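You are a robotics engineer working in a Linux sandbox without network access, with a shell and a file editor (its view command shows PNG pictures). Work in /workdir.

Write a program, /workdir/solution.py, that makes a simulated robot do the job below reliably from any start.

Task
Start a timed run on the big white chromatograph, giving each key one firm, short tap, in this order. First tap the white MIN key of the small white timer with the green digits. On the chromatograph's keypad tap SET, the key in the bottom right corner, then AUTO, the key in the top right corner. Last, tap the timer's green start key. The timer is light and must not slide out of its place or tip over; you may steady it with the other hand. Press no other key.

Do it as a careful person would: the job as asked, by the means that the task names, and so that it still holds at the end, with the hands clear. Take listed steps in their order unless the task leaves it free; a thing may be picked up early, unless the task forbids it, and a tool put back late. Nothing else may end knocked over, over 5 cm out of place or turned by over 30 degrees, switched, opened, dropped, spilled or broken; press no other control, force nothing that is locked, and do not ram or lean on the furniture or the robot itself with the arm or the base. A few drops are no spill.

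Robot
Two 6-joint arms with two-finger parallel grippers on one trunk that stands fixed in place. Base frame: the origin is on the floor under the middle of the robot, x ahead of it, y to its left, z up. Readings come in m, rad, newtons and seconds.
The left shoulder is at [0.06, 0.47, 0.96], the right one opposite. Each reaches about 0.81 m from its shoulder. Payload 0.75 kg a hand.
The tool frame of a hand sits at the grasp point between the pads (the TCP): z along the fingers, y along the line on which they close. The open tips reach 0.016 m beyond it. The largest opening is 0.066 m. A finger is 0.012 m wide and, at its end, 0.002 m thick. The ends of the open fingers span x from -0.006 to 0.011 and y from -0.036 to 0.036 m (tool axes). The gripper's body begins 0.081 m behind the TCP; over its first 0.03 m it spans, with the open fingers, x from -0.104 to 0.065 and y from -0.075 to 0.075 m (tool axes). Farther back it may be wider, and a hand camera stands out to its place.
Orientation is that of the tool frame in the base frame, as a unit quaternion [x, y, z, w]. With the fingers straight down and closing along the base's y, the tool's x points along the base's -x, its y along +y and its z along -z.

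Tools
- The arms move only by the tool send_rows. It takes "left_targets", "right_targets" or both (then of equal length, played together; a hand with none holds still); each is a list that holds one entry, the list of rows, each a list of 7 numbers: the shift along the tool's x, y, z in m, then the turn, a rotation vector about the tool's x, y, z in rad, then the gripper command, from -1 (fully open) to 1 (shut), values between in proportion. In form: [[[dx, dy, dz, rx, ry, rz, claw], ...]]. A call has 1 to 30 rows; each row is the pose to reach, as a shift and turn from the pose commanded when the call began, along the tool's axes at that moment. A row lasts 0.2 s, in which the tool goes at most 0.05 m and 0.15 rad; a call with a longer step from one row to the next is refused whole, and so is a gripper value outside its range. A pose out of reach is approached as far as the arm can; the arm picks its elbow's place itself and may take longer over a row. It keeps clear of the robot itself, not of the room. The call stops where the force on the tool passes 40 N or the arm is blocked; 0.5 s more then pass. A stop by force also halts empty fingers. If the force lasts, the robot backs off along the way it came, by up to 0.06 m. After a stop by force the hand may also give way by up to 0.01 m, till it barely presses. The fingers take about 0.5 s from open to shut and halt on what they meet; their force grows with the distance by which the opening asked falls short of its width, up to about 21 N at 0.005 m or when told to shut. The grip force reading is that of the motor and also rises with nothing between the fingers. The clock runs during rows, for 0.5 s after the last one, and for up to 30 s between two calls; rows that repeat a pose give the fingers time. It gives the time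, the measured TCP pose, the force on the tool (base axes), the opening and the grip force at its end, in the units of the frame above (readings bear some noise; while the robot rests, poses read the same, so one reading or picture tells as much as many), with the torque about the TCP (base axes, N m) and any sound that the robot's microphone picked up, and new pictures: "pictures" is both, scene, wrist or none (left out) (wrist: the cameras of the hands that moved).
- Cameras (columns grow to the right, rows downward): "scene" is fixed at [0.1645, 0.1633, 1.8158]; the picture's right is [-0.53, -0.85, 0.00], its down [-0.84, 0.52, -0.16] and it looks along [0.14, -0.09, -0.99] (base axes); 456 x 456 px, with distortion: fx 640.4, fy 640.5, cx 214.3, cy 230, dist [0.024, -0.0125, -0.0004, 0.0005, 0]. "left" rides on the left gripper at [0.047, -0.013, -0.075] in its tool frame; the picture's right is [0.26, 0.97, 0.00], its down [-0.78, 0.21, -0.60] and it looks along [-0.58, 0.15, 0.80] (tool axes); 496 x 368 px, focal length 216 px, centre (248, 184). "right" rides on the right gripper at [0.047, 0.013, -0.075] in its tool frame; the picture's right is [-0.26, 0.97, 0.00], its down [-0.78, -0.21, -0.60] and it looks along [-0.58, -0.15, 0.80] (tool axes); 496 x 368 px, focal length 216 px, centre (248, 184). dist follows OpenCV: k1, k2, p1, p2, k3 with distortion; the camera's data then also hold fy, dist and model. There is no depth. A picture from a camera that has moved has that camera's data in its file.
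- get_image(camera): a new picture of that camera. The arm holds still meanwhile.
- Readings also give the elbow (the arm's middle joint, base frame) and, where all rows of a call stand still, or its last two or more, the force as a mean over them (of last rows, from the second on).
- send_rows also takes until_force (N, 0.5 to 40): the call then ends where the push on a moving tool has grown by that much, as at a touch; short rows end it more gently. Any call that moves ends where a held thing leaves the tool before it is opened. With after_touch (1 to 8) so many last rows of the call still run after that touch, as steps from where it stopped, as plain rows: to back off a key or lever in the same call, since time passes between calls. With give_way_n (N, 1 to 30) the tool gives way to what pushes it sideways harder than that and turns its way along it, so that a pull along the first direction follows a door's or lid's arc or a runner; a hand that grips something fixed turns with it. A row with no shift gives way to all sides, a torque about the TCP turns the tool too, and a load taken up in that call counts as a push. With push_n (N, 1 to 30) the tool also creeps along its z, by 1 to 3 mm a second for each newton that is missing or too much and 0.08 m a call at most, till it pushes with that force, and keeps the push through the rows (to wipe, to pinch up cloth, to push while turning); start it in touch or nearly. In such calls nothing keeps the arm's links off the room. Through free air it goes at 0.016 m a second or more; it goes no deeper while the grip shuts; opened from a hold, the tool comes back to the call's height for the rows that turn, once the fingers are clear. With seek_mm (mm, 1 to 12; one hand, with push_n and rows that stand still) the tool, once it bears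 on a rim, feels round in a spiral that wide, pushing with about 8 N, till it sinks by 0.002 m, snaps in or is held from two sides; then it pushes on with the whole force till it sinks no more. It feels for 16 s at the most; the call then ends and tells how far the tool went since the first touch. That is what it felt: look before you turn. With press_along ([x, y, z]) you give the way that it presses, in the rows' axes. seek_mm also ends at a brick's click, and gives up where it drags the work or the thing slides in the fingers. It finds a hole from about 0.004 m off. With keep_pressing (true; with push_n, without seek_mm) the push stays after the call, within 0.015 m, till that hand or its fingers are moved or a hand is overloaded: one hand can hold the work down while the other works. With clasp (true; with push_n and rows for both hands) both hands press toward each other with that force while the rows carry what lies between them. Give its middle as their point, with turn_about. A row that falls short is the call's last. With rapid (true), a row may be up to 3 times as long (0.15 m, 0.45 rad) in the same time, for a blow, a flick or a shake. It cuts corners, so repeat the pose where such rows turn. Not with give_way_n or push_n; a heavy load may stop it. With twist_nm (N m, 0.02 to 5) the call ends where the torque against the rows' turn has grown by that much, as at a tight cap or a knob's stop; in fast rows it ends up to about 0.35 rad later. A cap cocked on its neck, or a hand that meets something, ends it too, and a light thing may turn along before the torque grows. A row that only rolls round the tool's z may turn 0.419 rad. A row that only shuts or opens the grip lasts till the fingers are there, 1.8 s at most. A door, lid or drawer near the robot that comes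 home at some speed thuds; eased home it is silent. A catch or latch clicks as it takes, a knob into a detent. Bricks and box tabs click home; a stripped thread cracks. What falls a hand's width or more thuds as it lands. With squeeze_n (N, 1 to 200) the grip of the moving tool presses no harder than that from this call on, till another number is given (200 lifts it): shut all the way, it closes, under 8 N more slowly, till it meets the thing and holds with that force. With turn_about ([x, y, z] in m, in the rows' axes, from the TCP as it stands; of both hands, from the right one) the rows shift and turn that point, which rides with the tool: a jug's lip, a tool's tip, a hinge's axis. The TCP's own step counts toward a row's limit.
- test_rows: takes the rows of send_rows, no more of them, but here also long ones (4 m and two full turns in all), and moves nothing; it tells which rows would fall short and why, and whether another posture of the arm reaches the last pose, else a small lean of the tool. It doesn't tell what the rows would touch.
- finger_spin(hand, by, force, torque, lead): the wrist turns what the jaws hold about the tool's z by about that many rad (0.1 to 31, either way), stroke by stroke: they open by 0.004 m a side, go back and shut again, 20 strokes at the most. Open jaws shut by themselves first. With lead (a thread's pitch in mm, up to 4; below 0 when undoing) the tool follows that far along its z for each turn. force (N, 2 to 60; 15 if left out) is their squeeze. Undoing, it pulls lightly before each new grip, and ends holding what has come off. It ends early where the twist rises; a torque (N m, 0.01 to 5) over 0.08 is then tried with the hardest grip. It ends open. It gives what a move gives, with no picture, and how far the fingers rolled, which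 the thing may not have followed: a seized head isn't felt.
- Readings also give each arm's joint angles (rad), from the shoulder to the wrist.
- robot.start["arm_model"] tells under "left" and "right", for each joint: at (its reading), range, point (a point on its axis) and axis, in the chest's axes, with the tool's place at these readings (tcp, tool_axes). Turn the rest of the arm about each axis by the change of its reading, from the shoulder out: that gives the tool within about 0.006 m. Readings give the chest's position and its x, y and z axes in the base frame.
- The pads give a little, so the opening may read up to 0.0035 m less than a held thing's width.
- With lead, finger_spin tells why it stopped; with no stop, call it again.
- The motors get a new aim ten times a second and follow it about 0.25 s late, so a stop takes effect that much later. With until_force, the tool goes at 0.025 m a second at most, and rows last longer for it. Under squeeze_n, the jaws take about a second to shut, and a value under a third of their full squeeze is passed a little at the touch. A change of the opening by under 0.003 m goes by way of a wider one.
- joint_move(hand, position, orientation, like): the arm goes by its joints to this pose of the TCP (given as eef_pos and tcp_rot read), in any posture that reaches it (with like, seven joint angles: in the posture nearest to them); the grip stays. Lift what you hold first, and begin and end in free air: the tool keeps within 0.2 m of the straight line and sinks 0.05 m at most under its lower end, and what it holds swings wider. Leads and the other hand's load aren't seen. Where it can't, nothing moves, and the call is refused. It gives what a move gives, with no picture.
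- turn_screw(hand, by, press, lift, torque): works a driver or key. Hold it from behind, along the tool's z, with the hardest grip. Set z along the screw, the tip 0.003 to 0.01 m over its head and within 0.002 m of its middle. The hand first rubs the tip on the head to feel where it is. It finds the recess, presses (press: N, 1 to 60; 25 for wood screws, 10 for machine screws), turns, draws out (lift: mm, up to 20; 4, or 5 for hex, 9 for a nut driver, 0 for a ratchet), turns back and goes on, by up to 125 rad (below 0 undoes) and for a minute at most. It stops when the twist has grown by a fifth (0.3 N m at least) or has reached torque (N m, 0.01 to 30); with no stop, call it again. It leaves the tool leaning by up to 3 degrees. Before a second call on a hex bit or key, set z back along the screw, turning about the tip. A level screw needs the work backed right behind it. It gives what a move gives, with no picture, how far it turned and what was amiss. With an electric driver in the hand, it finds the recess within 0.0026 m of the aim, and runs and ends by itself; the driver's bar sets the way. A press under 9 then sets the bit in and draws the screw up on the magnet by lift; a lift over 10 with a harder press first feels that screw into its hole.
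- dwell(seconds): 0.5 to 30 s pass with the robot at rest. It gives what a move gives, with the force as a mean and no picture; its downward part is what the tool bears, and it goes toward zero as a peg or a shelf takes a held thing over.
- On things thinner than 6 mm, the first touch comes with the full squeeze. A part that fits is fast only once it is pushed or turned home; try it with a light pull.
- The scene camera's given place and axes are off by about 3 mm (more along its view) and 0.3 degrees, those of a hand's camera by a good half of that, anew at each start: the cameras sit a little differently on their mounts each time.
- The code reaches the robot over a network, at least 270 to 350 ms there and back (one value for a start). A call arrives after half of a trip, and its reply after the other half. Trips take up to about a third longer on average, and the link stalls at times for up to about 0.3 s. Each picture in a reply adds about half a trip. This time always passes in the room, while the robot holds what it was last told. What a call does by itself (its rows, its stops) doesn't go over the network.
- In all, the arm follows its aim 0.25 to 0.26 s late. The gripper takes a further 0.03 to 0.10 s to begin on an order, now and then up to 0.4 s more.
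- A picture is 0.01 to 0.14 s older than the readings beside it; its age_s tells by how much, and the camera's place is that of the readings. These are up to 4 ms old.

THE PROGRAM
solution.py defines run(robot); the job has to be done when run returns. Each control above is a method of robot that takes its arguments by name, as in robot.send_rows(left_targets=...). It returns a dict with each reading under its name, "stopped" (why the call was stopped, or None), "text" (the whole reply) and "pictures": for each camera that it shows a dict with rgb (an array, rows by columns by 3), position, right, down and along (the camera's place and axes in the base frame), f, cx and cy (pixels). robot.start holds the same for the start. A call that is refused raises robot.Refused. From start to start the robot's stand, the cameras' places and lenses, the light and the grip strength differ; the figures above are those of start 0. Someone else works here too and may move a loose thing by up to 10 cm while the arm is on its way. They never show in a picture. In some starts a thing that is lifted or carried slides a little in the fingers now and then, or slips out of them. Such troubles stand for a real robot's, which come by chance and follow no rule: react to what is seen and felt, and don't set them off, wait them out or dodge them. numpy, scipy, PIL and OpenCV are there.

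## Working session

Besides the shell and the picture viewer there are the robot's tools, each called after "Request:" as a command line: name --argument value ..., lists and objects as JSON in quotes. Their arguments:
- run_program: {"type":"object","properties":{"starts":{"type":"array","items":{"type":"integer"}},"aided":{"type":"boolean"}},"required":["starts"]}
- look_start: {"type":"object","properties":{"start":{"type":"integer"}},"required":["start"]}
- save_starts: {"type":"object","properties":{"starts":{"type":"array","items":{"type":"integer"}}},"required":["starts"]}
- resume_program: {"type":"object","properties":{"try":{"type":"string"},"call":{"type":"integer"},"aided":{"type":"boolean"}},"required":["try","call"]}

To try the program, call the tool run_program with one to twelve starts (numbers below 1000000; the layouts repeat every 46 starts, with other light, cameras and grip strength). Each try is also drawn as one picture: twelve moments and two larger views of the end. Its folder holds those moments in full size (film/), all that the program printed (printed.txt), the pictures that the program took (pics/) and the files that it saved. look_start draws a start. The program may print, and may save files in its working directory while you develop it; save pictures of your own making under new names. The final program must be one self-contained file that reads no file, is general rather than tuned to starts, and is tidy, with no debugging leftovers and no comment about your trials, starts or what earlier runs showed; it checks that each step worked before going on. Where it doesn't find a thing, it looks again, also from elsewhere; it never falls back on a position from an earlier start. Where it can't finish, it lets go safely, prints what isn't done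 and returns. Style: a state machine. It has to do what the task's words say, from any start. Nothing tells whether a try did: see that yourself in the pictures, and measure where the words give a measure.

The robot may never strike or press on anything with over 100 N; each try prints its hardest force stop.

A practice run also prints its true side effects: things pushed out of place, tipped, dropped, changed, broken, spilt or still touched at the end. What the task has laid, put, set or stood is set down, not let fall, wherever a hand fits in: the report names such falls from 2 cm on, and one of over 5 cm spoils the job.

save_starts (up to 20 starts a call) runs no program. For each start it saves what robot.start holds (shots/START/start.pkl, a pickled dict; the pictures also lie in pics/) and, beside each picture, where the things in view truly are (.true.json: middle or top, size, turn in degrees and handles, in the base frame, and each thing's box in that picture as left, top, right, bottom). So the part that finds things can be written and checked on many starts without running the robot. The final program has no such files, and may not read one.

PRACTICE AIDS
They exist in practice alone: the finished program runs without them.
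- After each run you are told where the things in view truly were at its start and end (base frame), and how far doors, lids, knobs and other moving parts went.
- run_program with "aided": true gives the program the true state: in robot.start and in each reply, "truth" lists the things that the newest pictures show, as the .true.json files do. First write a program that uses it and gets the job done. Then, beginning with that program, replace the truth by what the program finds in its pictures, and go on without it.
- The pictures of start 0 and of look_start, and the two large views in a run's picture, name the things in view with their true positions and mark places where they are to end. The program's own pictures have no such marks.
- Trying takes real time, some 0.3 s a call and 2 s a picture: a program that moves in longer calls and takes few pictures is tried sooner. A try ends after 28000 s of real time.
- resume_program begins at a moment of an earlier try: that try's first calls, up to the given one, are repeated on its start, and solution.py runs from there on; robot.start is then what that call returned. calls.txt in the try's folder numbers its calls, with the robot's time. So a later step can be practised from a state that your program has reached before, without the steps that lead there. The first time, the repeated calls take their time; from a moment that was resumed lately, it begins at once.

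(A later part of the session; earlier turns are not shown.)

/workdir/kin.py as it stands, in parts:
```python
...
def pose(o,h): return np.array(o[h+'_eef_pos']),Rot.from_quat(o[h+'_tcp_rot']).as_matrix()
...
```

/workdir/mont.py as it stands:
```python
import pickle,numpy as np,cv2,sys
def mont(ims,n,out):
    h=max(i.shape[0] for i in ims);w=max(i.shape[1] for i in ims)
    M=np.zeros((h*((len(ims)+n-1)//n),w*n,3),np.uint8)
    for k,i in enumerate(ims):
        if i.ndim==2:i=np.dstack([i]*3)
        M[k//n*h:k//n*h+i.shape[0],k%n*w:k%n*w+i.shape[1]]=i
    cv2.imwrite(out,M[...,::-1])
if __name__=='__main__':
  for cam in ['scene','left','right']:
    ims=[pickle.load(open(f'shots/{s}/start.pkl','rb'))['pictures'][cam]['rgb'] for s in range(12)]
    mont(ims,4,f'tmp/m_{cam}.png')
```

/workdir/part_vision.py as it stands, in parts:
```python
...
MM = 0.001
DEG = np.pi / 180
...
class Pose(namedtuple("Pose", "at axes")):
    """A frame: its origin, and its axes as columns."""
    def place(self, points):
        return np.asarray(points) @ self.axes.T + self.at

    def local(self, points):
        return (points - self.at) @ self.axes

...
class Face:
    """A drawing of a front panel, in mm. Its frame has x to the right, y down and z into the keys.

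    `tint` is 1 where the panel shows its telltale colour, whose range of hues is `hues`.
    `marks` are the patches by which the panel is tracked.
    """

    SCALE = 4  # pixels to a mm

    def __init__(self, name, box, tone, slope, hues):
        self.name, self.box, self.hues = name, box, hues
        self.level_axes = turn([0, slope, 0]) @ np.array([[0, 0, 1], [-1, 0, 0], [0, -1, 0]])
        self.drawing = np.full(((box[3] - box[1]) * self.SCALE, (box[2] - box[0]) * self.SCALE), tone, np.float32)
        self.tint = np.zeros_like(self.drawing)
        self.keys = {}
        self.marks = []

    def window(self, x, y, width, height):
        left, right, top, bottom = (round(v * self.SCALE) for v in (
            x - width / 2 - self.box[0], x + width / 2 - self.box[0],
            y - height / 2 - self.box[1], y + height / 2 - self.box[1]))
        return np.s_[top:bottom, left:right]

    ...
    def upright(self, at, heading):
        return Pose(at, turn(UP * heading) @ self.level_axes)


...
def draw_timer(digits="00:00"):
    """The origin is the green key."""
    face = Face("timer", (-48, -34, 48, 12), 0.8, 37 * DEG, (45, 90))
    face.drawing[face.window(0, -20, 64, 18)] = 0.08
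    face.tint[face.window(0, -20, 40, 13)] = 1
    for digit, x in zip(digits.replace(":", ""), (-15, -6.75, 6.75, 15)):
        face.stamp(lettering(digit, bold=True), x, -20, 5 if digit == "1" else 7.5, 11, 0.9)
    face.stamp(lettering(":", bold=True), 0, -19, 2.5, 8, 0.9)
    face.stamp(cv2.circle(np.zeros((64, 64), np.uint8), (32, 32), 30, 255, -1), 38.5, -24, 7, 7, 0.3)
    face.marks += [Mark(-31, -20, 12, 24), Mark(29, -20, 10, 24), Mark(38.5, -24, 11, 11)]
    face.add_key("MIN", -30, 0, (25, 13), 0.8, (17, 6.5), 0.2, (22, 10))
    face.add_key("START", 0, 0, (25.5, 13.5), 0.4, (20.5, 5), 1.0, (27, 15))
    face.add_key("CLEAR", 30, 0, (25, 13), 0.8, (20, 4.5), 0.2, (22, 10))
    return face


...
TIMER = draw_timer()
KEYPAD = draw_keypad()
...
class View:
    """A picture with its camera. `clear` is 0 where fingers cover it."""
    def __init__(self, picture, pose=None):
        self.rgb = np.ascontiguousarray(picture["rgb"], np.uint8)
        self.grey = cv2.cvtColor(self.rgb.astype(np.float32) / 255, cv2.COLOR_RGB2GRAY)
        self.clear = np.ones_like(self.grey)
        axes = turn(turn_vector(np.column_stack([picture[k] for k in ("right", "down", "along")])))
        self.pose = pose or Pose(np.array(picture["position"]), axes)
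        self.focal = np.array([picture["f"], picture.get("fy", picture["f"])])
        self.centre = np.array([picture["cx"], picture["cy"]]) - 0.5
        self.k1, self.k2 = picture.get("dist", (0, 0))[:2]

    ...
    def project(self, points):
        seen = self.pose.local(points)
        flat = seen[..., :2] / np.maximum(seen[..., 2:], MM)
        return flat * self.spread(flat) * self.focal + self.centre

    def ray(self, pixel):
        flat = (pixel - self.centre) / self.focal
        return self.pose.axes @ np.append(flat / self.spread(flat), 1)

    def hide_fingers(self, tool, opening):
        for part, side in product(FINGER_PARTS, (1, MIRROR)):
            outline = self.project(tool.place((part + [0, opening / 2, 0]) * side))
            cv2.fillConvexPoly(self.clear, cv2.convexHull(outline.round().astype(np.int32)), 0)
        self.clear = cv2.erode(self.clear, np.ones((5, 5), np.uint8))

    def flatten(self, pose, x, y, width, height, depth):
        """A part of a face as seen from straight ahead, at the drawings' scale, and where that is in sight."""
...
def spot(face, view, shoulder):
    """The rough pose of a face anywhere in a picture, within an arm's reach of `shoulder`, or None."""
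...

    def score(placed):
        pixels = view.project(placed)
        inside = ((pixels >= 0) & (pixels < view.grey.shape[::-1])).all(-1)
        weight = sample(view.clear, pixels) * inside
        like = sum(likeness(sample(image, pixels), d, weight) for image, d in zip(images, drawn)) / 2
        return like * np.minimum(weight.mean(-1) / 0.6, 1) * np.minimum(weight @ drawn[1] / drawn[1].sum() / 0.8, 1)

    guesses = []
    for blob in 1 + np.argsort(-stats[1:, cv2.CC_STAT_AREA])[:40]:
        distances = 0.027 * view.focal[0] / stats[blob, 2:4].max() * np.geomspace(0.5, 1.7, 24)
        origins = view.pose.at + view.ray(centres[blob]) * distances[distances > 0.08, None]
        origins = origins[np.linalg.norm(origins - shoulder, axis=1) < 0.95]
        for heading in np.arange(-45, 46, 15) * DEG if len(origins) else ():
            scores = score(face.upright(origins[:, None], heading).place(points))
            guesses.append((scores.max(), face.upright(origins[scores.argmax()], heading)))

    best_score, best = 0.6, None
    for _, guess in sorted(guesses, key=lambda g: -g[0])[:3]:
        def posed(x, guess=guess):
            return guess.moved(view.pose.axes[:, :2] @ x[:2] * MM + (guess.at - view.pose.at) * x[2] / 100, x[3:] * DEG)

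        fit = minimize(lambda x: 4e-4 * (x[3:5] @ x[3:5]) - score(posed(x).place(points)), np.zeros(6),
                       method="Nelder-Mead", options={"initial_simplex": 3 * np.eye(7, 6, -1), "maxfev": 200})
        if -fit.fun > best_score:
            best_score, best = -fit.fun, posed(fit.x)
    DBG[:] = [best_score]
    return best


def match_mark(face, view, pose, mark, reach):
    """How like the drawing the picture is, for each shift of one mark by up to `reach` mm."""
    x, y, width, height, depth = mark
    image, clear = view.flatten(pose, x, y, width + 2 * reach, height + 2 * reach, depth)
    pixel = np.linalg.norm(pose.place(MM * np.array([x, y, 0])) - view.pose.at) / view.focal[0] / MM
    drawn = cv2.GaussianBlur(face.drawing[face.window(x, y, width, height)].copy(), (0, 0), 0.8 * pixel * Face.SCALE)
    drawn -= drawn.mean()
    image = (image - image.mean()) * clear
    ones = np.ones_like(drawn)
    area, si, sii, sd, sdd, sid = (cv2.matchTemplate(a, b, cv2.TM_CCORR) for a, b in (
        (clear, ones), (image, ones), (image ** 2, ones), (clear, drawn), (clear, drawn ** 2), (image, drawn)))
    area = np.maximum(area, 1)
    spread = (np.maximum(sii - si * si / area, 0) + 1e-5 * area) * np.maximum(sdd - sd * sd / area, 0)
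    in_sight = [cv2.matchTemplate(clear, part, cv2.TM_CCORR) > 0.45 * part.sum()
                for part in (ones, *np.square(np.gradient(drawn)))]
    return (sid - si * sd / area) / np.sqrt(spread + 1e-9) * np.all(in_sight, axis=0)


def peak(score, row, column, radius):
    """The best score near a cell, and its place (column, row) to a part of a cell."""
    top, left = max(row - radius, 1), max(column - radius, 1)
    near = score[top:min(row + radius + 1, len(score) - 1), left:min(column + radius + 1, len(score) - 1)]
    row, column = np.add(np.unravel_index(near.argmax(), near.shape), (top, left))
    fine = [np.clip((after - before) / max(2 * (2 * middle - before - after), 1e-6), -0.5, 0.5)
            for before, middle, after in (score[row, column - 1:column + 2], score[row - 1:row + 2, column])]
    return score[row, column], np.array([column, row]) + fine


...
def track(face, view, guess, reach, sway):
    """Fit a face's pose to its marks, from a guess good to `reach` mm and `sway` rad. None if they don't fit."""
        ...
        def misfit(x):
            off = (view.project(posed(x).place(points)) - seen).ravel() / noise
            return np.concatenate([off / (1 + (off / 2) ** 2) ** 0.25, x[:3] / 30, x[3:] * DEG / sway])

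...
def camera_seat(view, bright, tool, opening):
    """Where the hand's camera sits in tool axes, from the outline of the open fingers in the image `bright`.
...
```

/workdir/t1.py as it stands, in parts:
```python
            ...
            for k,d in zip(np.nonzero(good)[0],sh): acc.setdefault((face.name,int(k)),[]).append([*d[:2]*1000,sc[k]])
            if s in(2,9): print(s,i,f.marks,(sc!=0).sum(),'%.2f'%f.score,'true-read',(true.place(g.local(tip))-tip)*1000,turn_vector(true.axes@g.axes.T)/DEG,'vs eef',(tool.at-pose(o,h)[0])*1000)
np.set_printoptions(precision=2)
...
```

```bash
cd /workdir && python3 -c "
import PIL;print(PIL.__version__)
from PIL import features,ImageFont;print(features.check('freetype2'));f=ImageFont.load_default(40);print(type(f))
import cv2;print(cv2.__version__)"
cat > t5.py <<'E'
import pickle,time,sys
from part_vision import *
import part_vision as pv
from kin import pose
from mont import mont
ims=[]
for s in [9,2]:
    L=pickle.load(open(f'runs/007_start{s}/log.pkl','rb'));T={t['name']:t for t in L[0][2]['truth']}
    h='right';face=TIMER
    o=L[0][2];v=View(o['pictures'][h]);tool=Pose(*pose(o,h))
    seat=camera_seat(v,v.rgb.max(2),tool,.066);A=tool.axes.T@v.pose.axes;nom=tool.local(v.pose.at)
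    true=face.upright(np.array(T['timer start key']['handles'][0]),0);g=true
    for i in range(1,4):
        o=L[i][2];v=View(o['pictures'][h]);R=v.pose.axes@A.T;tool=Pose(v.pose.at-R@nom,R)
        v=View(o['pictures'][h],Pose(tool.place(seat),v.pose.axes));v.hide_fingers(tool,o[h+'_opening'])
        f=track(face,v,g,40 if i==1 else 20,(5 if i==1 else 1)*DEG)
        g=f.pose
        if i==2+(s==2): ims.append(v.flatten(g,0,-11,96,46,0)[0])
ims.append(TIMER.drawing);ims.append(np.abs(ims[0]-TIMER.drawing))
mont([cv2.resize(cv2.cvtColor(np.clip(im*255,0,255).astype(np.uint8),cv2.COLOR_GRAY2RGB),None,fx=2.4,fy=2.4,interpolation=cv2.INTER_CUBIC) for im in ims],2,'tmp/show.png')
E
python3 t5.py
```

```text
12.3.0
True
<class 'PIL.ImageFont.FreeTypeFont'>
4.12.0
```

View /workdir/tmp/show.png

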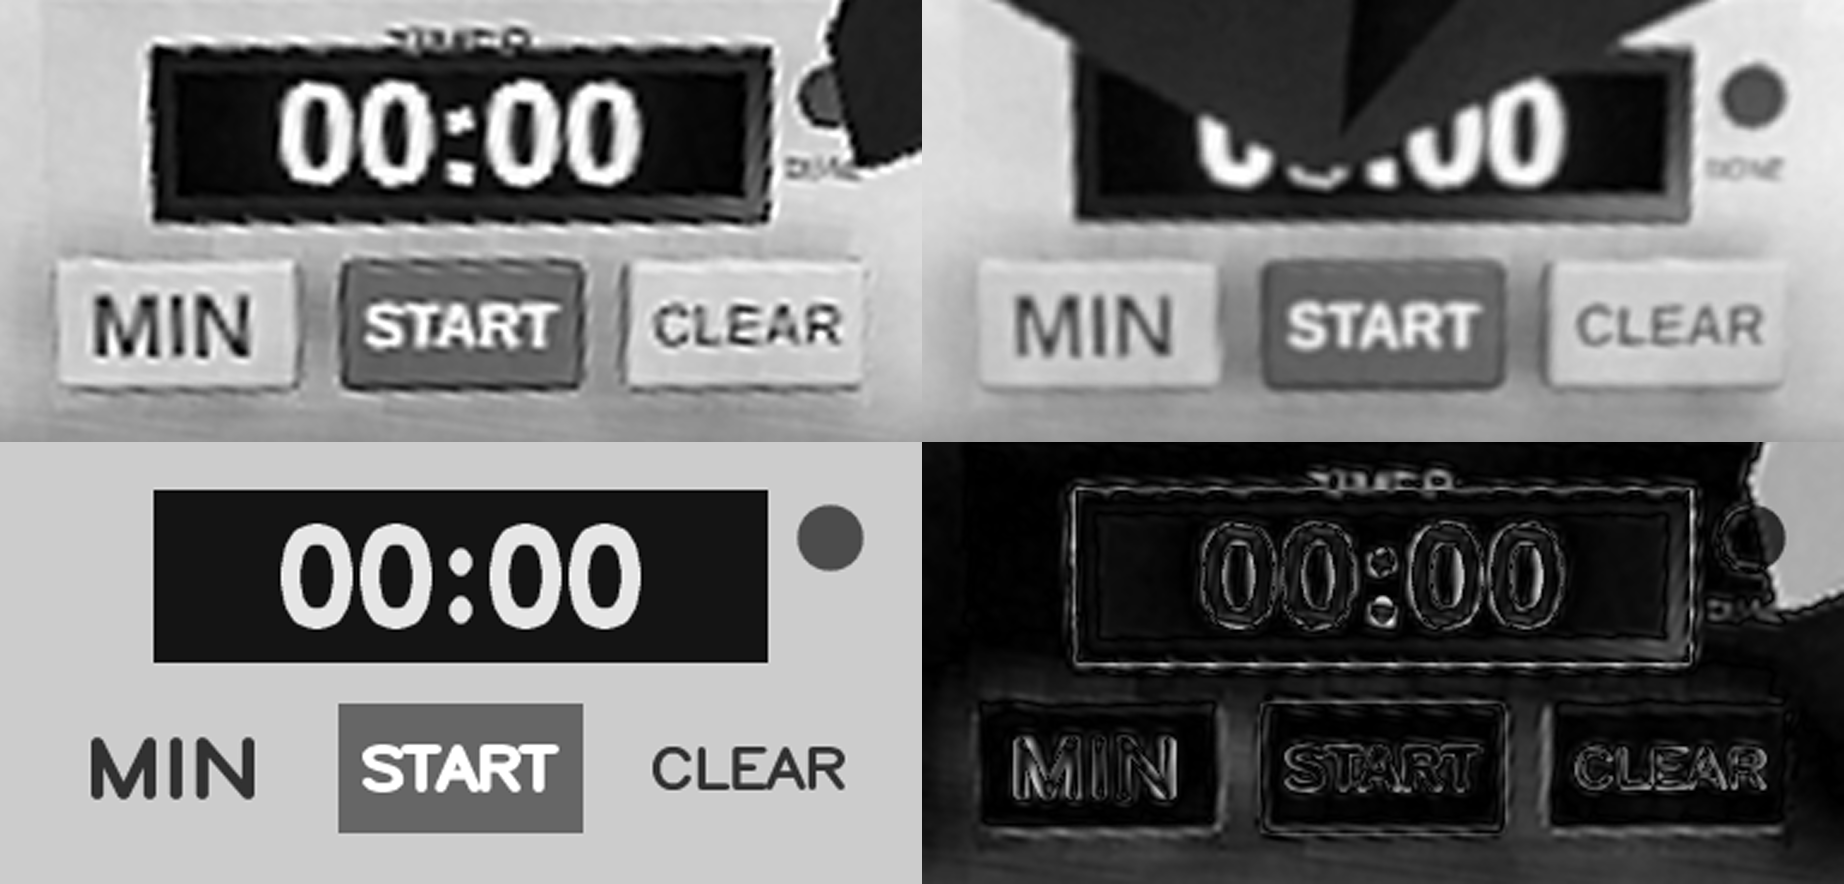

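```bash
cd /workdir && python3 - <<'E'
s=open('part_vision.py').read()
s=s.replace('0.8, (17, 6.5), 0.2','0.8, (16.5, 6.5), 0.2')
s=s.replace("self.grey = cv2.cvtColor(self.rgb.astype(np.float32) / 255, cv2.COLOR_RGB2GRAY)","self.grey = cv2.GaussianBlur(cv2.cvtColor(self.rgb.astype(np.float32) / 255, cv2.COLOR_RGB2GRAY), (0, 0), 0.6)")
s=s.replace("0.8 * pixel * Face.SCALE","0.9 * pixel * Face.SCALE")
s=s.replace('''    """The best score near a cell, and its place (column, row) to a part of a cell."""''','''    """The best score near a cell, 0 where the mark is hidden there, and its place (column, row) to a part of a cell."""''')
s=s.replace('''    top, left = max(row - radius, 1), max(column - radius, 1)
    near''','''    in_sight = score[row, column] != 0
    top, left = max(row - radius, 1), max(column - radius, 1)
    near''')
s=s.replace("    return score[row, column], np.array([column, row]) + fine","    in_sight &= score[row - 1:row + 2, column - 1:column + 2].all()\n    return score[row, column] * in_sight, np.array([column, row]) + fine")
s=s.replace("off / (1 + (off / 2) ** 2) ** 0.25","off / (1 + (off / 3) ** 2) ** 0.35")
open('part_vision.py','w').write(s)
E
sed -i 's/if s in(2,9)/if s in(8,9)/' t1.py; python3 t1.py | cut -c1-78
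```

```text
8 1 6 6 0.97 true-read [-14.1  12.6   0.9] [ 1.9 -3.7  1.7] vs eef [-0.  -0.3 
8 2 6 6 0.95 true-read [-13.3  13.7   2.2] [ 1.9 -4.3  1.7] vs eef [ 0.1 -0.2 
8 3 5 5 0.95 true-read [-12.6  14.5   1.9] [ 1.5 -5.3  1.6] vs eef [-0.1 -0.2 
8 4 5 5 0.93 true-read [-11.9  14.5   1.7] [ 1.4 -6.2  1.6] vs eef [ 0.  -0.1 
8 5 5 5 0.96 true-read [-14.2  14.7  -1. ] [ 1.5 -6.8  1.7] vs eef [ 0.1 -0.4 
8 6 5 5 0.96 true-read [-13.3  14.5  -0.1] [ 1.4 -6.6  2. ] vs eef [0.2 0.  0.
8 7 5 5 0.94 true-read [-12.3  14.8   0.7] [ 1.5 -6.7  1.9] vs eef [ 0.1 -0.3 
8 10 11 11 0.95 true-read [ -8.6 -18.9   7.6] [ 2.2 -3.2 -5.3] vs eef [-0.1 -0
8 11 5 6 0.94 true-read [-16.3 -21.7   0.7] [ 2.2 -1.9 -6.6] vs eef [-0.4 -0. 
8 12 4 4 0.95 true-read [-15.1 -22.1   1.2] [ 2.4 -1.5 -6.8] vs eef [-0.3 -0. 
8 13 4 4 0.94 true-read [-15.  -23.    1.8] [ 2.5 -1.3 -6.6] vs eef [-0.3  0.2
8 14 5 5 0.94 true-read [-15.5 -21.2   2.3] [ 2.1 -0.6 -6.9] vs eef [-0.1  0.1
8 15 9 9 0.96 true-read [ -8.6 -18.    8.9] [ 2.5 -3.2 -5.4] vs eef [-0.3  0.1
8 16 8 8 0.95 true-read [ -8.9 -18.8   7.8] [ 2.9 -3.5 -4.9] vs eef [-0.3 -0.1
8 17 6 6 0.94 true-read [ -8.8 -19.2   7.9] [ 3.1 -2.7 -4.8] vs eef [-0.1 -0.1
8 18 9 9 0.95 true-read [ -8.6 -18.6   8.7] [ 2.6 -3.4 -5. ] vs eef [-0.3 -0.1
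9 1 6 6 0.91 true-read [ -8.5 -12.2 -16.3] [ 1.5 -3.3 -3.5] vs eef [0.  0.1 0.
9 2 5 5 0.91 true-read [  1.  -13.9  -9.8] [ 1.6 -2.9 -3.7] vs eef [0.  0.  0.
9 3 3 3 0.84 true-read [  3.2 -14.3  -7.9] [ 1.5 -2.9 -3.9] vs eef [-0.2  0.2 
9 4 2 2 0.85 true-read [  4.7 -14.4  -6.5] [ 1.6 -2.9 -3.9] vs eef [-0.2  0.1 
9 5 4 4 0.91 true-read [  3.4 -14.7  -8.7] [ 1.5 -3.2 -3.6] vs eef [-0.3  0.2 
9 6 4 4 0.86 true-read [  3.2 -15.2  -6.9] [ 1.8 -3.9 -4. ] vs eef [0.  0.3 0.
9 7 2 2 0.83 true-read [  6.2 -14.6  -6. ] [ 1.3 -4.  -3.7] vs eef [-0.3 -0.1 
9 10 15 15 0.91 true-read [-8.1  6.2 -7.5] [-0.9  3.   0.8] vs eef [-0.1  0.3 
9 11 5 5 0.93 true-read [-5.2 15.7 -4.2] [-0.2  3.4  2. ] vs eef [-0.6 -0.  -0
9 12 3 3 0.94 true-read [-5.8 15.6 -5.2] [-0.3  3.2  1.8] vs eef [ 0.1  0.3 -1
9 13 3 3 0.94 true-read [-5.4 15.1 -5.7] [-0.4  3.2  2.1] vs eef [-0.3  0.  -0
9 14 3 3 0.93 true-read [-5.9 15.6 -4.1] [-0.1  3.2  2. ] vs eef [-0.2  0.1 -0
9 15 10 10 0.91 true-read [-7.9  3.9 -7.1] [-1.3  2.6  0.8] vs eef [-0.1  0.2 
9 16 8 8 0.91 true-read [-7.5  4.6 -6.7] [-1.5  2.6  0.6] vs eef [-0.1  0.4 -1
9 17 7 7 0.91 true-read [-7.2  5.  -6.5] [-1.7  2.6  0.5] vs eef [-0.1  0.4 -0
9 18 10 10 0.91 true-read [-7.6  3.6 -6.9] [-1.3  2.6  0.6] vs eef [-0.3  0.2 
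('keypad', 0) 28 [-0.02 -0.06  0.94] [0.04 0.05 0.02]
('keypad', 1) 32 [-0.08  0.06  0.96] [0.08 0.06 0.01]
('keypad', 2) 35 [-0.11  0.09  0.93] [0.04 0.05 0.03]
('keypad', 3) 21 [0.08 0.02 0.93] [0.04 0.03 0.02]
('keypad', 4) 23 [-0.02  0.02  0.92] [0.34 0.34 0.07]
('keypad', 5) 40 [ 0.11 -0.05  0.93] [0.32 0.29 0.04]
('keypad', 6) 40 [ 0.12 -0.07  0.95] [0.21 0.29 0.04]
('keypad', 7) 39 [ 0.11 -0.03  0.94] [0.04 0.03 0.02]
('keypad', 8) 38 [-0.22 -0.03  0.94] [0.26 0.11 0.02]
('keypad', 9) 36 [-0.03  0.03  0.94] [0.09 0.04 0.03]
('keypad', 10) 33 [-0.02 -0.04  0.94] [0.34 0.07 0.03]
('keypad', 11) 20 [0.21 0.04 0.9 ] [0.09 0.02 0.03]
('keypad', 12) 16 [-0.13  0.    0.91] [0.07 0.13 0.04]
('keypad', 13) 11 [ 0.03 -0.07  0.93] [0.06 0.31 0.03]
('keypad', 14) 7 [-0.59  0.13  0.87] [0.22 0.13 0.05]
('keypad', 15) 4 [-0.02 -0.14  0.9 ] [0.01 0.03 0.04]
('keypad', 16) 2 [-0.07  0.06  0.91] [0.02 0.03 0.04]
('keypad', 17) 32 [0.08 0.16 0.91] [0.07 0.05 0.03]
('keypad', 18) 23 [-0.11 -0.09  0.95] [0.09 0.07 0.02]
('keypad', 19) 26 [ 0.35 -0.13  0.93] [0.21 0.05 0.02]
('timer', 0) 29 [0.05 0.12 0.99] [0.11 0.26 0.02]
('timer', 1) 43 [-0.01  0.04  0.97] [0.32 0.32 0.02]
('timer', 2) 40 [ 0.09 -0.02  0.98] [0.07 0.06 0.01]
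('timer', 3) 53 [-0.08 -0.09  0.89] [0.07 0.08 0.04]
('timer', 4) 54 [0.05 0.11 0.88] [0.05 0.09 0.04]
('timer', 5) 55 [-0.1  -0.13  0.89] [0.16 0.09 0.04]
```

```bash
cd /workdir && sed 's/if s in(8,9): print(s,i,/if np.abs(sh).max()>.0007: print(s,i,np.nonzero(good)[0],sh[:,:2].T*1000,sc[good],/' t1.py > t1b.py; python3 t1b.py | grep -v "^('"
```

```text
0 2 [0 1 2 3 4 5] [[-0.1 -1.8  0.1  0.   0.1 -0.1]
 [ 0.1 -1.9  0.1 -0.1  0.1 -0. ]] [1.  0.9 1.  0.9 0.9 0.9] 5 6 0.95 true-read [-9.9  1.7 -1.8] [ 4.1 -3.5 -1.7] vs eef [ 0.1 -0.2 -0.2]
2 7 [0 3 4 5] [[ 0.1 -0.1  0.1 -0.1]
 [-1.1  0.1  0.2 -0.1]] [0.9 0.9 0.9 0.9] 3 4 0.88 true-read [  9.8 -18.7  -2.2] [ 0.  -4.8 -5.7] vs eef [-0.2  0.2  0.3]
7 10 [ 4  5  6  8  9 10 11 12 13] [[ 1.6 -1.9  1.4 -1.8  0.5  1.9 -0.1 -0.3 -0. ]
 [ 1.6 -1.9 -1.9  0.6  0.1 -0.3 -0.  -0.5 -1.1]] [0.6 0.8 0.7 0.9 1.  0.8 0.9 0.9 0.9] 8 12 0.87 true-read [8.6 8.5 1.8] [ 1.3 -5.   0.4] vs eef [-1.5  0.5 -0.3]
8 11 [ 0  1 14 17 18 19] [[ 0.1  0.2 -1.1 -0.   0.2  1.2]
 [-0.1  0.1  0.5  0.1 -0.2 -0. ]] [0.9 0.9 0.8 0.9 1.  0.9] 5 6 0.94 true-read [-16.3 -21.7   0.7] [ 2.2 -1.9 -6.6] vs eef [-0.4 -0.  -0.4]
```

```bash
cd /workdir && time python3 t2.py
```

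```text
t-scene 43 60 score [0.63 0.8  0.93] err [  21.18   30.99 3820.17] head [ 0.2   0.79 97.18] t 0.19 bad [[1.0, 0.63, 3820.17], [32.0, 0.8, 77.41]] miss [   0    2    6    9   14   17   18   23   25   30   36   38   40 1001]
t-right 38 60 score [0.66 0.84 0.88] err [ 19.72  37.45 134.36] head [1.65 3.55 5.57] t 0.17 bad [[23.0, 0.66, 134.36]] miss [ 1  4  5  6  7  9 11 13 16 19 21 28 29 32]
k-scene 23 60 score [0.6  0.61 0.67] err [11.69 26.17 39.75] head [0.41 0.79 1.14] t 2.25 bad [] miss [ 1  2  4  5  7  8 10 11 12 13 14 18 21 23]
k-left 53 60 score [0.61 0.65 0.73] err [14.49 26.09 32.07] head [1.45 3.49 6.51] t 1.11 bad [] miss [    0    27    29    32    44    48 50005]
t-near 16 16 score [0.89 0.9  0.92] err [ 8.67 22.23 26.04] head [3.73 6.52 6.88] t 0.16 bad [] miss []
k-near 16 16 score [0.69 0.71 0.77] err [20.59 32.72 35.03] head [1.96 5.06 5.4 ] t 0.92 bad [] miss []
real	1m45.897s
user	1m45.286s
sys	0m0.388s
```

```bash
cd /workdir && cat > t4.py <<'E'
import pickle,cv2,numpy as np,json,glob
from mont import mont
from part_vision import *
ims=[]
for h,ss in (('scene',(0,2,6,9,14,17,1,32)),('right',(1,4,5,6,7,9,11,23))):
  for s in ss:
    o=pickle.load(open(f'shots/{s}/start.pkl','rb'))
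    T={t['name']:t for f in glob.glob(f'shots/{s}/pics/*.true.json') for t in json.load(open(f))['things']}
    v=View(o['pictures'][h]);c=v.project(np.array(T['timer start key']['handles'][0]))
    im=cv2.getRectSubPix(v.rgb,(120,120),tuple(map(float,c)))
    ims.append(cv2.resize(im,None,fx=2,fy=2,interpolation=cv2.INTER_CUBIC))
mont(ims,8,'tmp/show.png')
E
python3 t4.py
```

```text
(no output)
```

View /workdir/tmp/show.png

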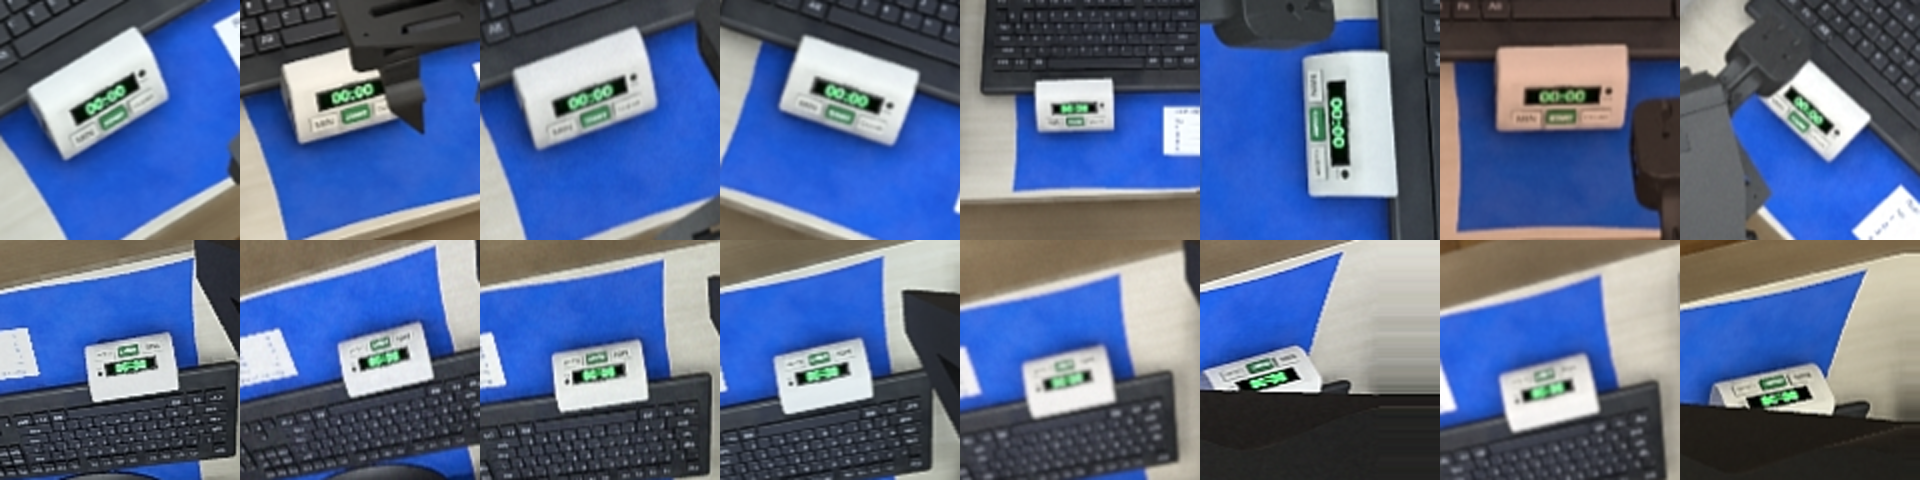

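```bash
cd /workdir && python3 - <<'E'
s=open('part_vision.py').read()
s=s.replace('''    `tint` is 1 where the panel shows its telltale colour, whose range of hues is `hues`.
''','''    `tint` is 1 where the panel shows its telltale colour, whose range of hues is `hues`.
    `blobs` are the patches of that colour (x, y, width) by which the panel is first spotted.
''')
s=s.replace("        self.keys = {}\n","        self.keys = {}\n        self.blobs = [(0, 0, 27)]\n")
s=s.replace("    face.tint[face.window(0, -20, 40, 13)] = 1\n","    face.tint[face.window(0, -20, 40, 13)] = 1\n    face.blobs.append((0, -12, 42))  # from afar the green key and the digits run together\n")
old=s[s.index("    guesses = []\n"):s.index("    best_score, best = 0.6")]
new='''    guesses = []
    for blob, (x, y, width) in product(1 + np.argsort(-stats[1:, cv2.CC_STAT_AREA])[:30], face.blobs):
        distances = width * MM * view.focal[0] / stats[blob, 2:4].max() * np.geomspace(0.5, 1.7, 24)
        places = view.pose.at + view.ray(centres[blob]) * distances[distances > 0.08, None]
        places = places[np.linalg.norm(places - shoulder, axis=1) < 0.95]
        for heading in np.arange(-45, 46, 15) * DEG if len(places) else ():
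            origins = face.upright(places, heading).place(-MM * np.array([x, y, 0]))
            scores = score(face.upright(origins[:, None], heading).place(points))
            guesses.append((scores.max(), face.upright(origins[scores.argmax()], heading)))

'''
s=s.replace(old,new)
s=s.replace("4e-4 * (x[3:5] @ x[3:5]) - score","x ** 2 @ [0, 0, 1e-4, 4e-4, 4e-4, 0] - score")
open('part_vision.py','w').write(s)
E
time python3 t2.py
```

```text
t-scene 59 60 score [0.67 0.81 0.92] err [20.56 28.56 96.33] head [0.2  0.63 1.76] t 0.24 bad [[32.0, 0.8, 96.33]] miss [36]
t-right 60 60 score [0.65 0.79 0.88] err [ 21.55  37.59 175.94] head [2.15 3.88 5.09] t 0.16 bad [[23.0, 0.65, 175.94]] miss []
k-scene 22 60 score [0.6  0.61 0.67] err [11.97 28.15 40.92] head [0.39 0.8  1.21] t 1.8 bad [] miss [ 1  2  4  5  7  8 10 11 12 13 14 18 19 21]
k-left 53 60 score [0.6  0.65 0.73] err [14.53 26.33 35.81] head [1.38 3.41 6.58] t 1.35 bad [] miss [    0    27    29    32    44    48 50005]
t-near 16 16 score [0.89 0.9  0.92] err [ 9.17 22.35 26.19] head [3.07 6.64 6.99] t 0.19 bad [] miss []
k-near 16 16 score [0.69 0.71 0.77] err [20.72 32.54 35.1 ] head [1.93 5.05 5.36] t 0.88 bad [] miss []
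real	1m45.805s
user	1m45.798s
sys	0m0.266s
```

```bash
cd /workdir && for s in 2 9; do python3 kin.py runs/007_start$s | sed 's/fkerr.*dq/dq/; s/tau.*//'; done; for s in 0 3 5 7 8 10; do python3 kin.py runs/007_start$s | sed 's/fkerr.*dq/dq/; s/tau.*//' | grep -E "^(4|5|13|14) "; done
```

```text
1 r dq [ -109  -206  1248  -686 -1443   120] lag [-3.6 14.4  6.8 -2.4 -8.8  0.4] 
2 r dq [ -33  301 -213  -58  -73   47] lag [ -1.7  14.2 -12.   -1.5  -4.6   0.5] 
3 r dq [-19  86 -65 -17 -25  12] lag [-3.9 11.4 -6.2 -4.7 -8.7 -3.1] 
4 r dq [-14  52 -38 -12 -17   2] lag [-2.2 10.9 -9.1 -1.1 -5.9 -4.2] 
5 r dq [  -6 -158  206  -28  -21   24] lag [ -2.4 -27.4   6.7  -4.3  -6.3   2.9] 
6 r dq [-21  47 -42 -37 -31  27] lag [-2.7 10.5 -8.1 -0.2 -6.1 -3. ] 
7 r dq [-12  52 -42 -12 -14   5] lag [-3.  10.5 -5.2 -4.  -7.5  0.4] 
8 r dq [  80 -606  389  222  207 -197] lag [  6.9 -16.7   8.7  -5.3   5.1   2.2] 
9 l dq [25 -7 31 -2 -6 25] lag [  2.8 -19.1   0.8   0.5   0.    1.9] 
10 l dq [  436  -119   984 -1546  -802  1297] lag [ 5.  16.5  0.7  2.5  5.1 -1.2] 
11 l dq [-101  597 -106 -407   28  574] lag [ 0.3 11.3 -2.3 -2.2  3.   6.6] 
12 l dq [-93  47 -75 -80 -39  -7] lag [ 0.2 14.3 -5.1 -1.2 -2.5  1.2] 
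13 l dq [-49  32 -52 -37 -28 -11] lag [ 1.3 12.4 -2.8 -2.  -1.   2.1] 
14 l dq [133 -44 117 105  65  21] lag [  9.3 -23.7   7.7   9.8   5.    3.6] 
15 l dq [   7 -517 -112  471  -96 -773] lag [  2.2 -19.  -11.3   8.8  -2.3  -8.9] 
16 l dq [-91  39 -61 -45 -82   0] lag [  0.1  13.1 -10.7   0.   -0.3  -0.8] 
17 l dq [-45  42 -40 -26 -37   4] lag [ -2.8  14.1 -10.9  -1.2  -4.1  -1.9] 
18 l dq [134 -81  87  73 112  -6] lag [  4.2 -19.    2.7   6.8   4.7  -6.9] 
1 r dq [ 1017   847   -20  -648 -1174  1183] lag [  6.7 -11.4  -1.6   5.   -6.   -2.4] 
2 r dq [ -23  294 -258  -18  -44    5] lag [ -5.7  -4.3  -9.3   9.6  -8.8 -12.3] 
3 r dq [-23  78 -58 -10 -29  -7] lag [ -3.4   0.5 -18.   14.4  -3.4 -12.1] 
4 r dq [-12  51 -51  -2  -7  -7] lag [ -3.5   1.7 -14.   16.7  -6.9 -13.3] 
5 r dq [  -5 -168  248  -42  -44   44] lag [  0.8 -39.6  -0.7  12.7  -3.6  -1.4] 
6 r dq [-23  46 -56  -3 -30  -4] lag [ 2.7 -3.  -6.1  2.3 -0.9  4.3] 
7 r dq [-12  48 -42   0  -5  -7] lag [ 2.6  0.4 -6.8 -2.2 -9.   8.2] 
8 r dq [  99 -577  421  101  185  -61] lag [  2.2 -38.1  20.4  -0.8 -10.6   5.4] 
9 l dq [ 47 -36  46   0   1  46] lag [  2.7 -18.3   7.5  -1.2   1.    2.2] 
10 l dq [  576  -143  1217 -1582 -1058  1485] lag [ 5.7  9.   6.1  3.1  4.9 -1.3] 
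11 l dq [-105  693  -87 -500  103  707] lag [-2.3  9.3  0.8 -7.2  1.2 11.8] 
12 l dq [-103   61  -89  -93  -35   -3] lag [-3.  -0.5  7.8 -7.1 -5.5  2.9] 
13 l dq [-50  26 -46 -42 -26 -11] lag [-4.7  3.8  2.  -9.  -5.3  4.5] 
14 l dq [146 -45 119 128  63  20] lag [  4.7 -32.7  16.8  -0.2  -0.8   5.8] 
15 l dq [   7 -609 -122  556 -182 -898] lag [ -2.3 -21.8  -7.3   5.7  -7.6  -2.6] 
16 l dq [-101   49  -61  -64  -87   20] lag [-5.  12.4 -6.8 -6.8 -8.5  8.1] 
17 l dq [-52  56 -41 -44 -43  24] lag [-4.7  5.9 -6.2 -3.5 -8.4  1. ] 
18 l dq [ 148 -109   88  110  123  -47] lag [  2.7 -17.8   6.7   3.7  -0.6   0.4] 
4 r dq [-10  52 -46  -2 -11   0] lag [-3.2 11.  -7.5 -6.2 -2.6 -6.5] 
5 r dq [  -2 -169  250  -46  -43   51] lag [ -1.9 -29.4   4.   -6.3  -0.4  -1.5] 
13 l dq [-51  35 -54 -44 -26  -7] lag [ 3.2  6.1 -3.9  2.5 -3.3  0.7] 
14 l dq [150 -51 122 131  62  14] lag [  7.9 -24.4   8.5   7.5   2.4   8.4] 
4 r dq [-13  57 -56   5 -10 -15] lag [ 1.1 -5.7 -0.8  4.6 -6.6  4.1] 
5 r dq [  -1 -171  253  -50  -44   59] lag [  1.4 -44.1   7.8   8.4  -3.4   1.3] 
13 l dq [-50  30 -53 -42 -28 -11] lag [-2.5  8.8 -2.5 -3.8 -2.9 -2.1] 
14 l dq [145 -52 121 126  61  14] lag [  8.  -20.6  10.3   7.2   3.6   5.2] 
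4 r dq [-13  52 -38 -13 -18   4] lag [-3.5 10.9 -7.6 -3.  -3.6 -0.6] 
5 r dq [  -7 -157  206  -24  -23   28] lag [ -2.7 -28.3   8.2 -10.1  -2.    2.3] 
13 l dq [-49  33 -50 -40 -26  -7] lag [-4.3 13.5 -5.8 -7.1  0.1 -1.3] 
14 l dq [136 -45 112 113  67  14] lag [  1.1 -21.4   9.3  -2.9   4.    7.1] 
4 r dq [-10  53 -44  -2  -9  -7] lag [ -0.2  10.8 -13.  -11.8   0.7   5.7] 
5 r dq [ -12 -164  232  -40  -46   40] lag [ -0.4 -29.9   4.8 -11.1   4.5   3.3] 
13 l dq [-39  37 -60 -26 -28 -12] lag [-0.4  6.9 -1.4 -7.1  1.6  3.7] 
14 l dq [109 -67 143  80  70  20] lag [  7.  -16.7   9.   -3.9   9.1  16.9] 
4 r dq [-11  49 -40  -5 -10   0] lag [-3.3 14.1 -7.7 -7.5 -5.8  3.9] 
5 r dq [ -10 -155  215  -39  -32   39] lag [  0.6 -27.2  -0.8   0.3   4.8  -4. ] 
13 l dq [-42  31 -55 -29 -28 -18] lag [-1.5 11.1 -2.4 -6.8  0.9  7.3] 
14 l dq [131 -50 117 106  63  19] lag [  8.5 -18.9   8.2   3.9   8.9  10.9] 
4 r dq [-12  56 -47   1 -10  -9] lag [  1.6  11.2  -8.4 -16.8  -6.4  15.6] 
5 r dq [  -3 -166  239  -61  -44   63] lag [ -7.5 -27.5   2.6   4.8  -4.7  -9.7] 
13 l dq [-40  34 -61 -25 -30 -12] lag [ -7.2  12.3 -15.7  -5.8  -7.8  -4.1] 
14 l dq [108 -65 133  82  65  18] lag [  1.1 -13.4   4.9  -4.7   4.7  11.1] 
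```

```bash
cd /workdir && cat > t6.py <<'E'
import pickle,time,sys
from part_vision import *
import part_vision as pv
from kin import pose
np.set_printoptions(precision=1,suppress=True,linewidth=200)
for run in ('004_start1',):
    L=pickle.load(open(f'runs/{run}/log.pkl','rb'));T={t['name']:t for t in L[0][2]['truth']}
    for h,face,name,key,kn in (('right',TIMER,'timer start key','MIN','timer min key'),('left',KEYPAD,'cool key on the white chromatograph','SET','set key on the white chromatograph')):
        o=L[0][2];v=View(o['pictures'][h]);tool=Pose(*pose(o,h))
        seat=camera_seat(v,v.rgb.max(2),tool,.066);A=tool.axes.T@v.pose.axes
        g=face.upright(np.array(T[name]['handles'][0]),0);first=True
        for i,(n,k,o) in enumerate(L):
            if h+'_targets' not in k: continue
            tool=Pose(*pose(o,h));m=None
            if h in (o.get('pictures') or {}):
                v=View(o['pictures'][h],Pose(tool.place(seat),tool.axes@A));v.hide_fingers(tool,o[h+'_opening'])
                if first:
                    g=spot(face,v,np.array([.06,0,.96])) or g
                f=track(face,v,g,20,(5 if first else 1)*DEG)
                if f: g=f.pose;first=False;m=f.marks
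            now=[t.get('now') for t in o.get('truth') or [] if t['name']==kn]
            tip=(g.local(tool.place([-.0012,0,.0165]))-face.keys[key])*1000
            if tip[2]>-12: print(i,h,m,tip,now,o.get('heard'),o[h+'_contact_force'],(g.axes.T@tool.axes)[2]*100)
E
python3 t6.py
```

```text
3 right 4 [ 2.1 -6.8 -8.8] [-0.0] None [-11.1, -10.5, 4.8] [-29.2 -16.8  94.2]
4 right 4 [ 3.  -5.9 -7.6] [-0.0] None [-17.1, -17.2, 5.6] [-28.6 -17.3  94.3]
5 right 4 [ 3.  -5.5 -5.7] [-0.0] None [-17.2, -16.8, 6.8] [-27.6 -17.7  94.5]
6 right 4 [ 2.9 -4.5 -4.5] [-0.0] None [-17.0, -17.2, 6.5] [-27.1 -18.4  94.5]
7 right 4 [ 3.2 -4.3 -3.8] [-0.0] None [-13.4, -12.6, 6.5] [-26.3 -18.9  94.6]
8 right 4 [ 2.2 -4.  -2.3] [0.0013] click [-18.9, -18.1, 6.2] [-25.3 -19.9  94.7]
9 right 4 [ 1.9 -3.9 -1.5] [0.002] None [-19.0, -18.0, 7.5] [-24.6 -20.1  94.8]
10 right 4 [ 1.9 -3.9 -1.6] [0.002] None [-19.7, -18.2, 9.4] [-24.  -21.   94.8]
11 right 4 [ 1.9 -3.8 -1.3] [0.002] None [-20.1, -18.5, 10.8] [-23.5 -21.9  94.7]
18 left 4 [ 10.  -12.1 -10.1] [-0.0] None [-9.8, 9.0, 7.3] [-43.1  38.5  81.6]
19 left 4 [ 10.4 -12.   -8.3] [-0.0] None [-10.4, 7.6, 6.0] [-42.9  38.6  81.7]
20 left 4 [  9.8 -11.8  -6.4] [-0.0] None [-9.0, 9.2, 6.0] [-42.6  38.7  81.8]
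21 left 4 [  9.8 -11.1  -3.9] [-0.0] None [-10.1, 8.7, 6.9] [-42.5  38.8  81.8]
22 left 4 [  9.8 -11.1  -1.3] [-0.0] None [-9.3, 9.0, 6.6] [-42.3  38.8  81.9]
23 left 4 [  9.9 -11.6   0.7] [-0.0] None [-9.5, 9.5, 5.7] [-42.1  38.8  82. ]
24 left 4 [ 10.2 -11.3   1.6] [0.0003] None [-13.5, 8.8, 6.4] [-41.8  39.1  82. ]
25 left 4 [ 11.  -10.8   1.5] [0.0006] None [-19.0, 13.1, 9.9] [-41.9  39.3  81.8]
26 left 4 [ 11.9 -10.2   1.5] [0.0007] None [-21.2, 14.6, 9.4] [-41.8  39.6  81.7]
27 left 3 [12.7 -9.8  1.4] [0.001] None [-24.3, 15.0, 10.4] [-41.6  40.3  81.5]
28 left 3 [13.6 -9.3  1.2] [0.0012] click [-28.1, 17.6, 11.4] [-41.5  40.7  81.4]
32 left 5 [   1.7 -208.7  -11.8] [-0.0] None [-10.3, 9.1, -1.9] [-37.5  37.1  84.9]
33 left 5 [   1.9 -208.8  -10.3] [-0.0] None [-11.0, 9.6, -2.2] [-37.4  37.1  85. ]
34 left 5 [   2.2 -208.8   -8.4] [-0.0] None [-10.8, 9.5, -2.4] [-37.5  37.   85. ]
35 left 4 [   2.7 -209.6   -6.5] [-0.0] None [-10.7, 9.0, -0.9] [-37.2  36.5  85.3]
36 left 4 [   2.9 -209.1   -4.9] [-0.0] None [-11.1, 8.5, -0.5] [-37.2  36.3  85.4]
37 left 4 [   1.4 -208.7   -2.4] [-0.0] None [-10.3, 9.4, -1.6] [-37.2  36.2  85.5]
38 left 4 [   1.3 -208.9   -0.2] [-0.0] None [-10.9, 9.0, -1.7] [-37.3  36.4  85.4]
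39 left 4 [   1.5 -208.8    1. ] [-0.0] None [-14.5, 11.5, 0.3] [-37.3  36.6  85.3]
40 left 4 [   1.5 -208.8    1.1] [-0.0] None [-20.9, 14.8, 0.8] [-37.5  36.6  85.2]
41 left 4 [   1.5 -208.8    1.1] [-0.0] None [-26.7, 19.9, -0.4] [-37.9  36.4  85.1]
42 left 4 [   6.7 -208.3   -0.6] [-0.0] None [-1.1, 0.6, -0.8] [-38.   37.   84.8]
43 left 4 [   4.3 -208.3    0.6] [-0.0] None [-6.1, 4.4, -2.0] [-38.   36.7  84.9]
44 left 4 [   4.3 -208.3    0.7] [-0.0] None [-11.5, 4.3, -2.8] [-38.1  36.7  84.9]
45 left 4 [   4.3 -208.3    0.7] [-0.0] None [-18.0, 10.2, -2.5] [-38.2  36.8  84.8]
```

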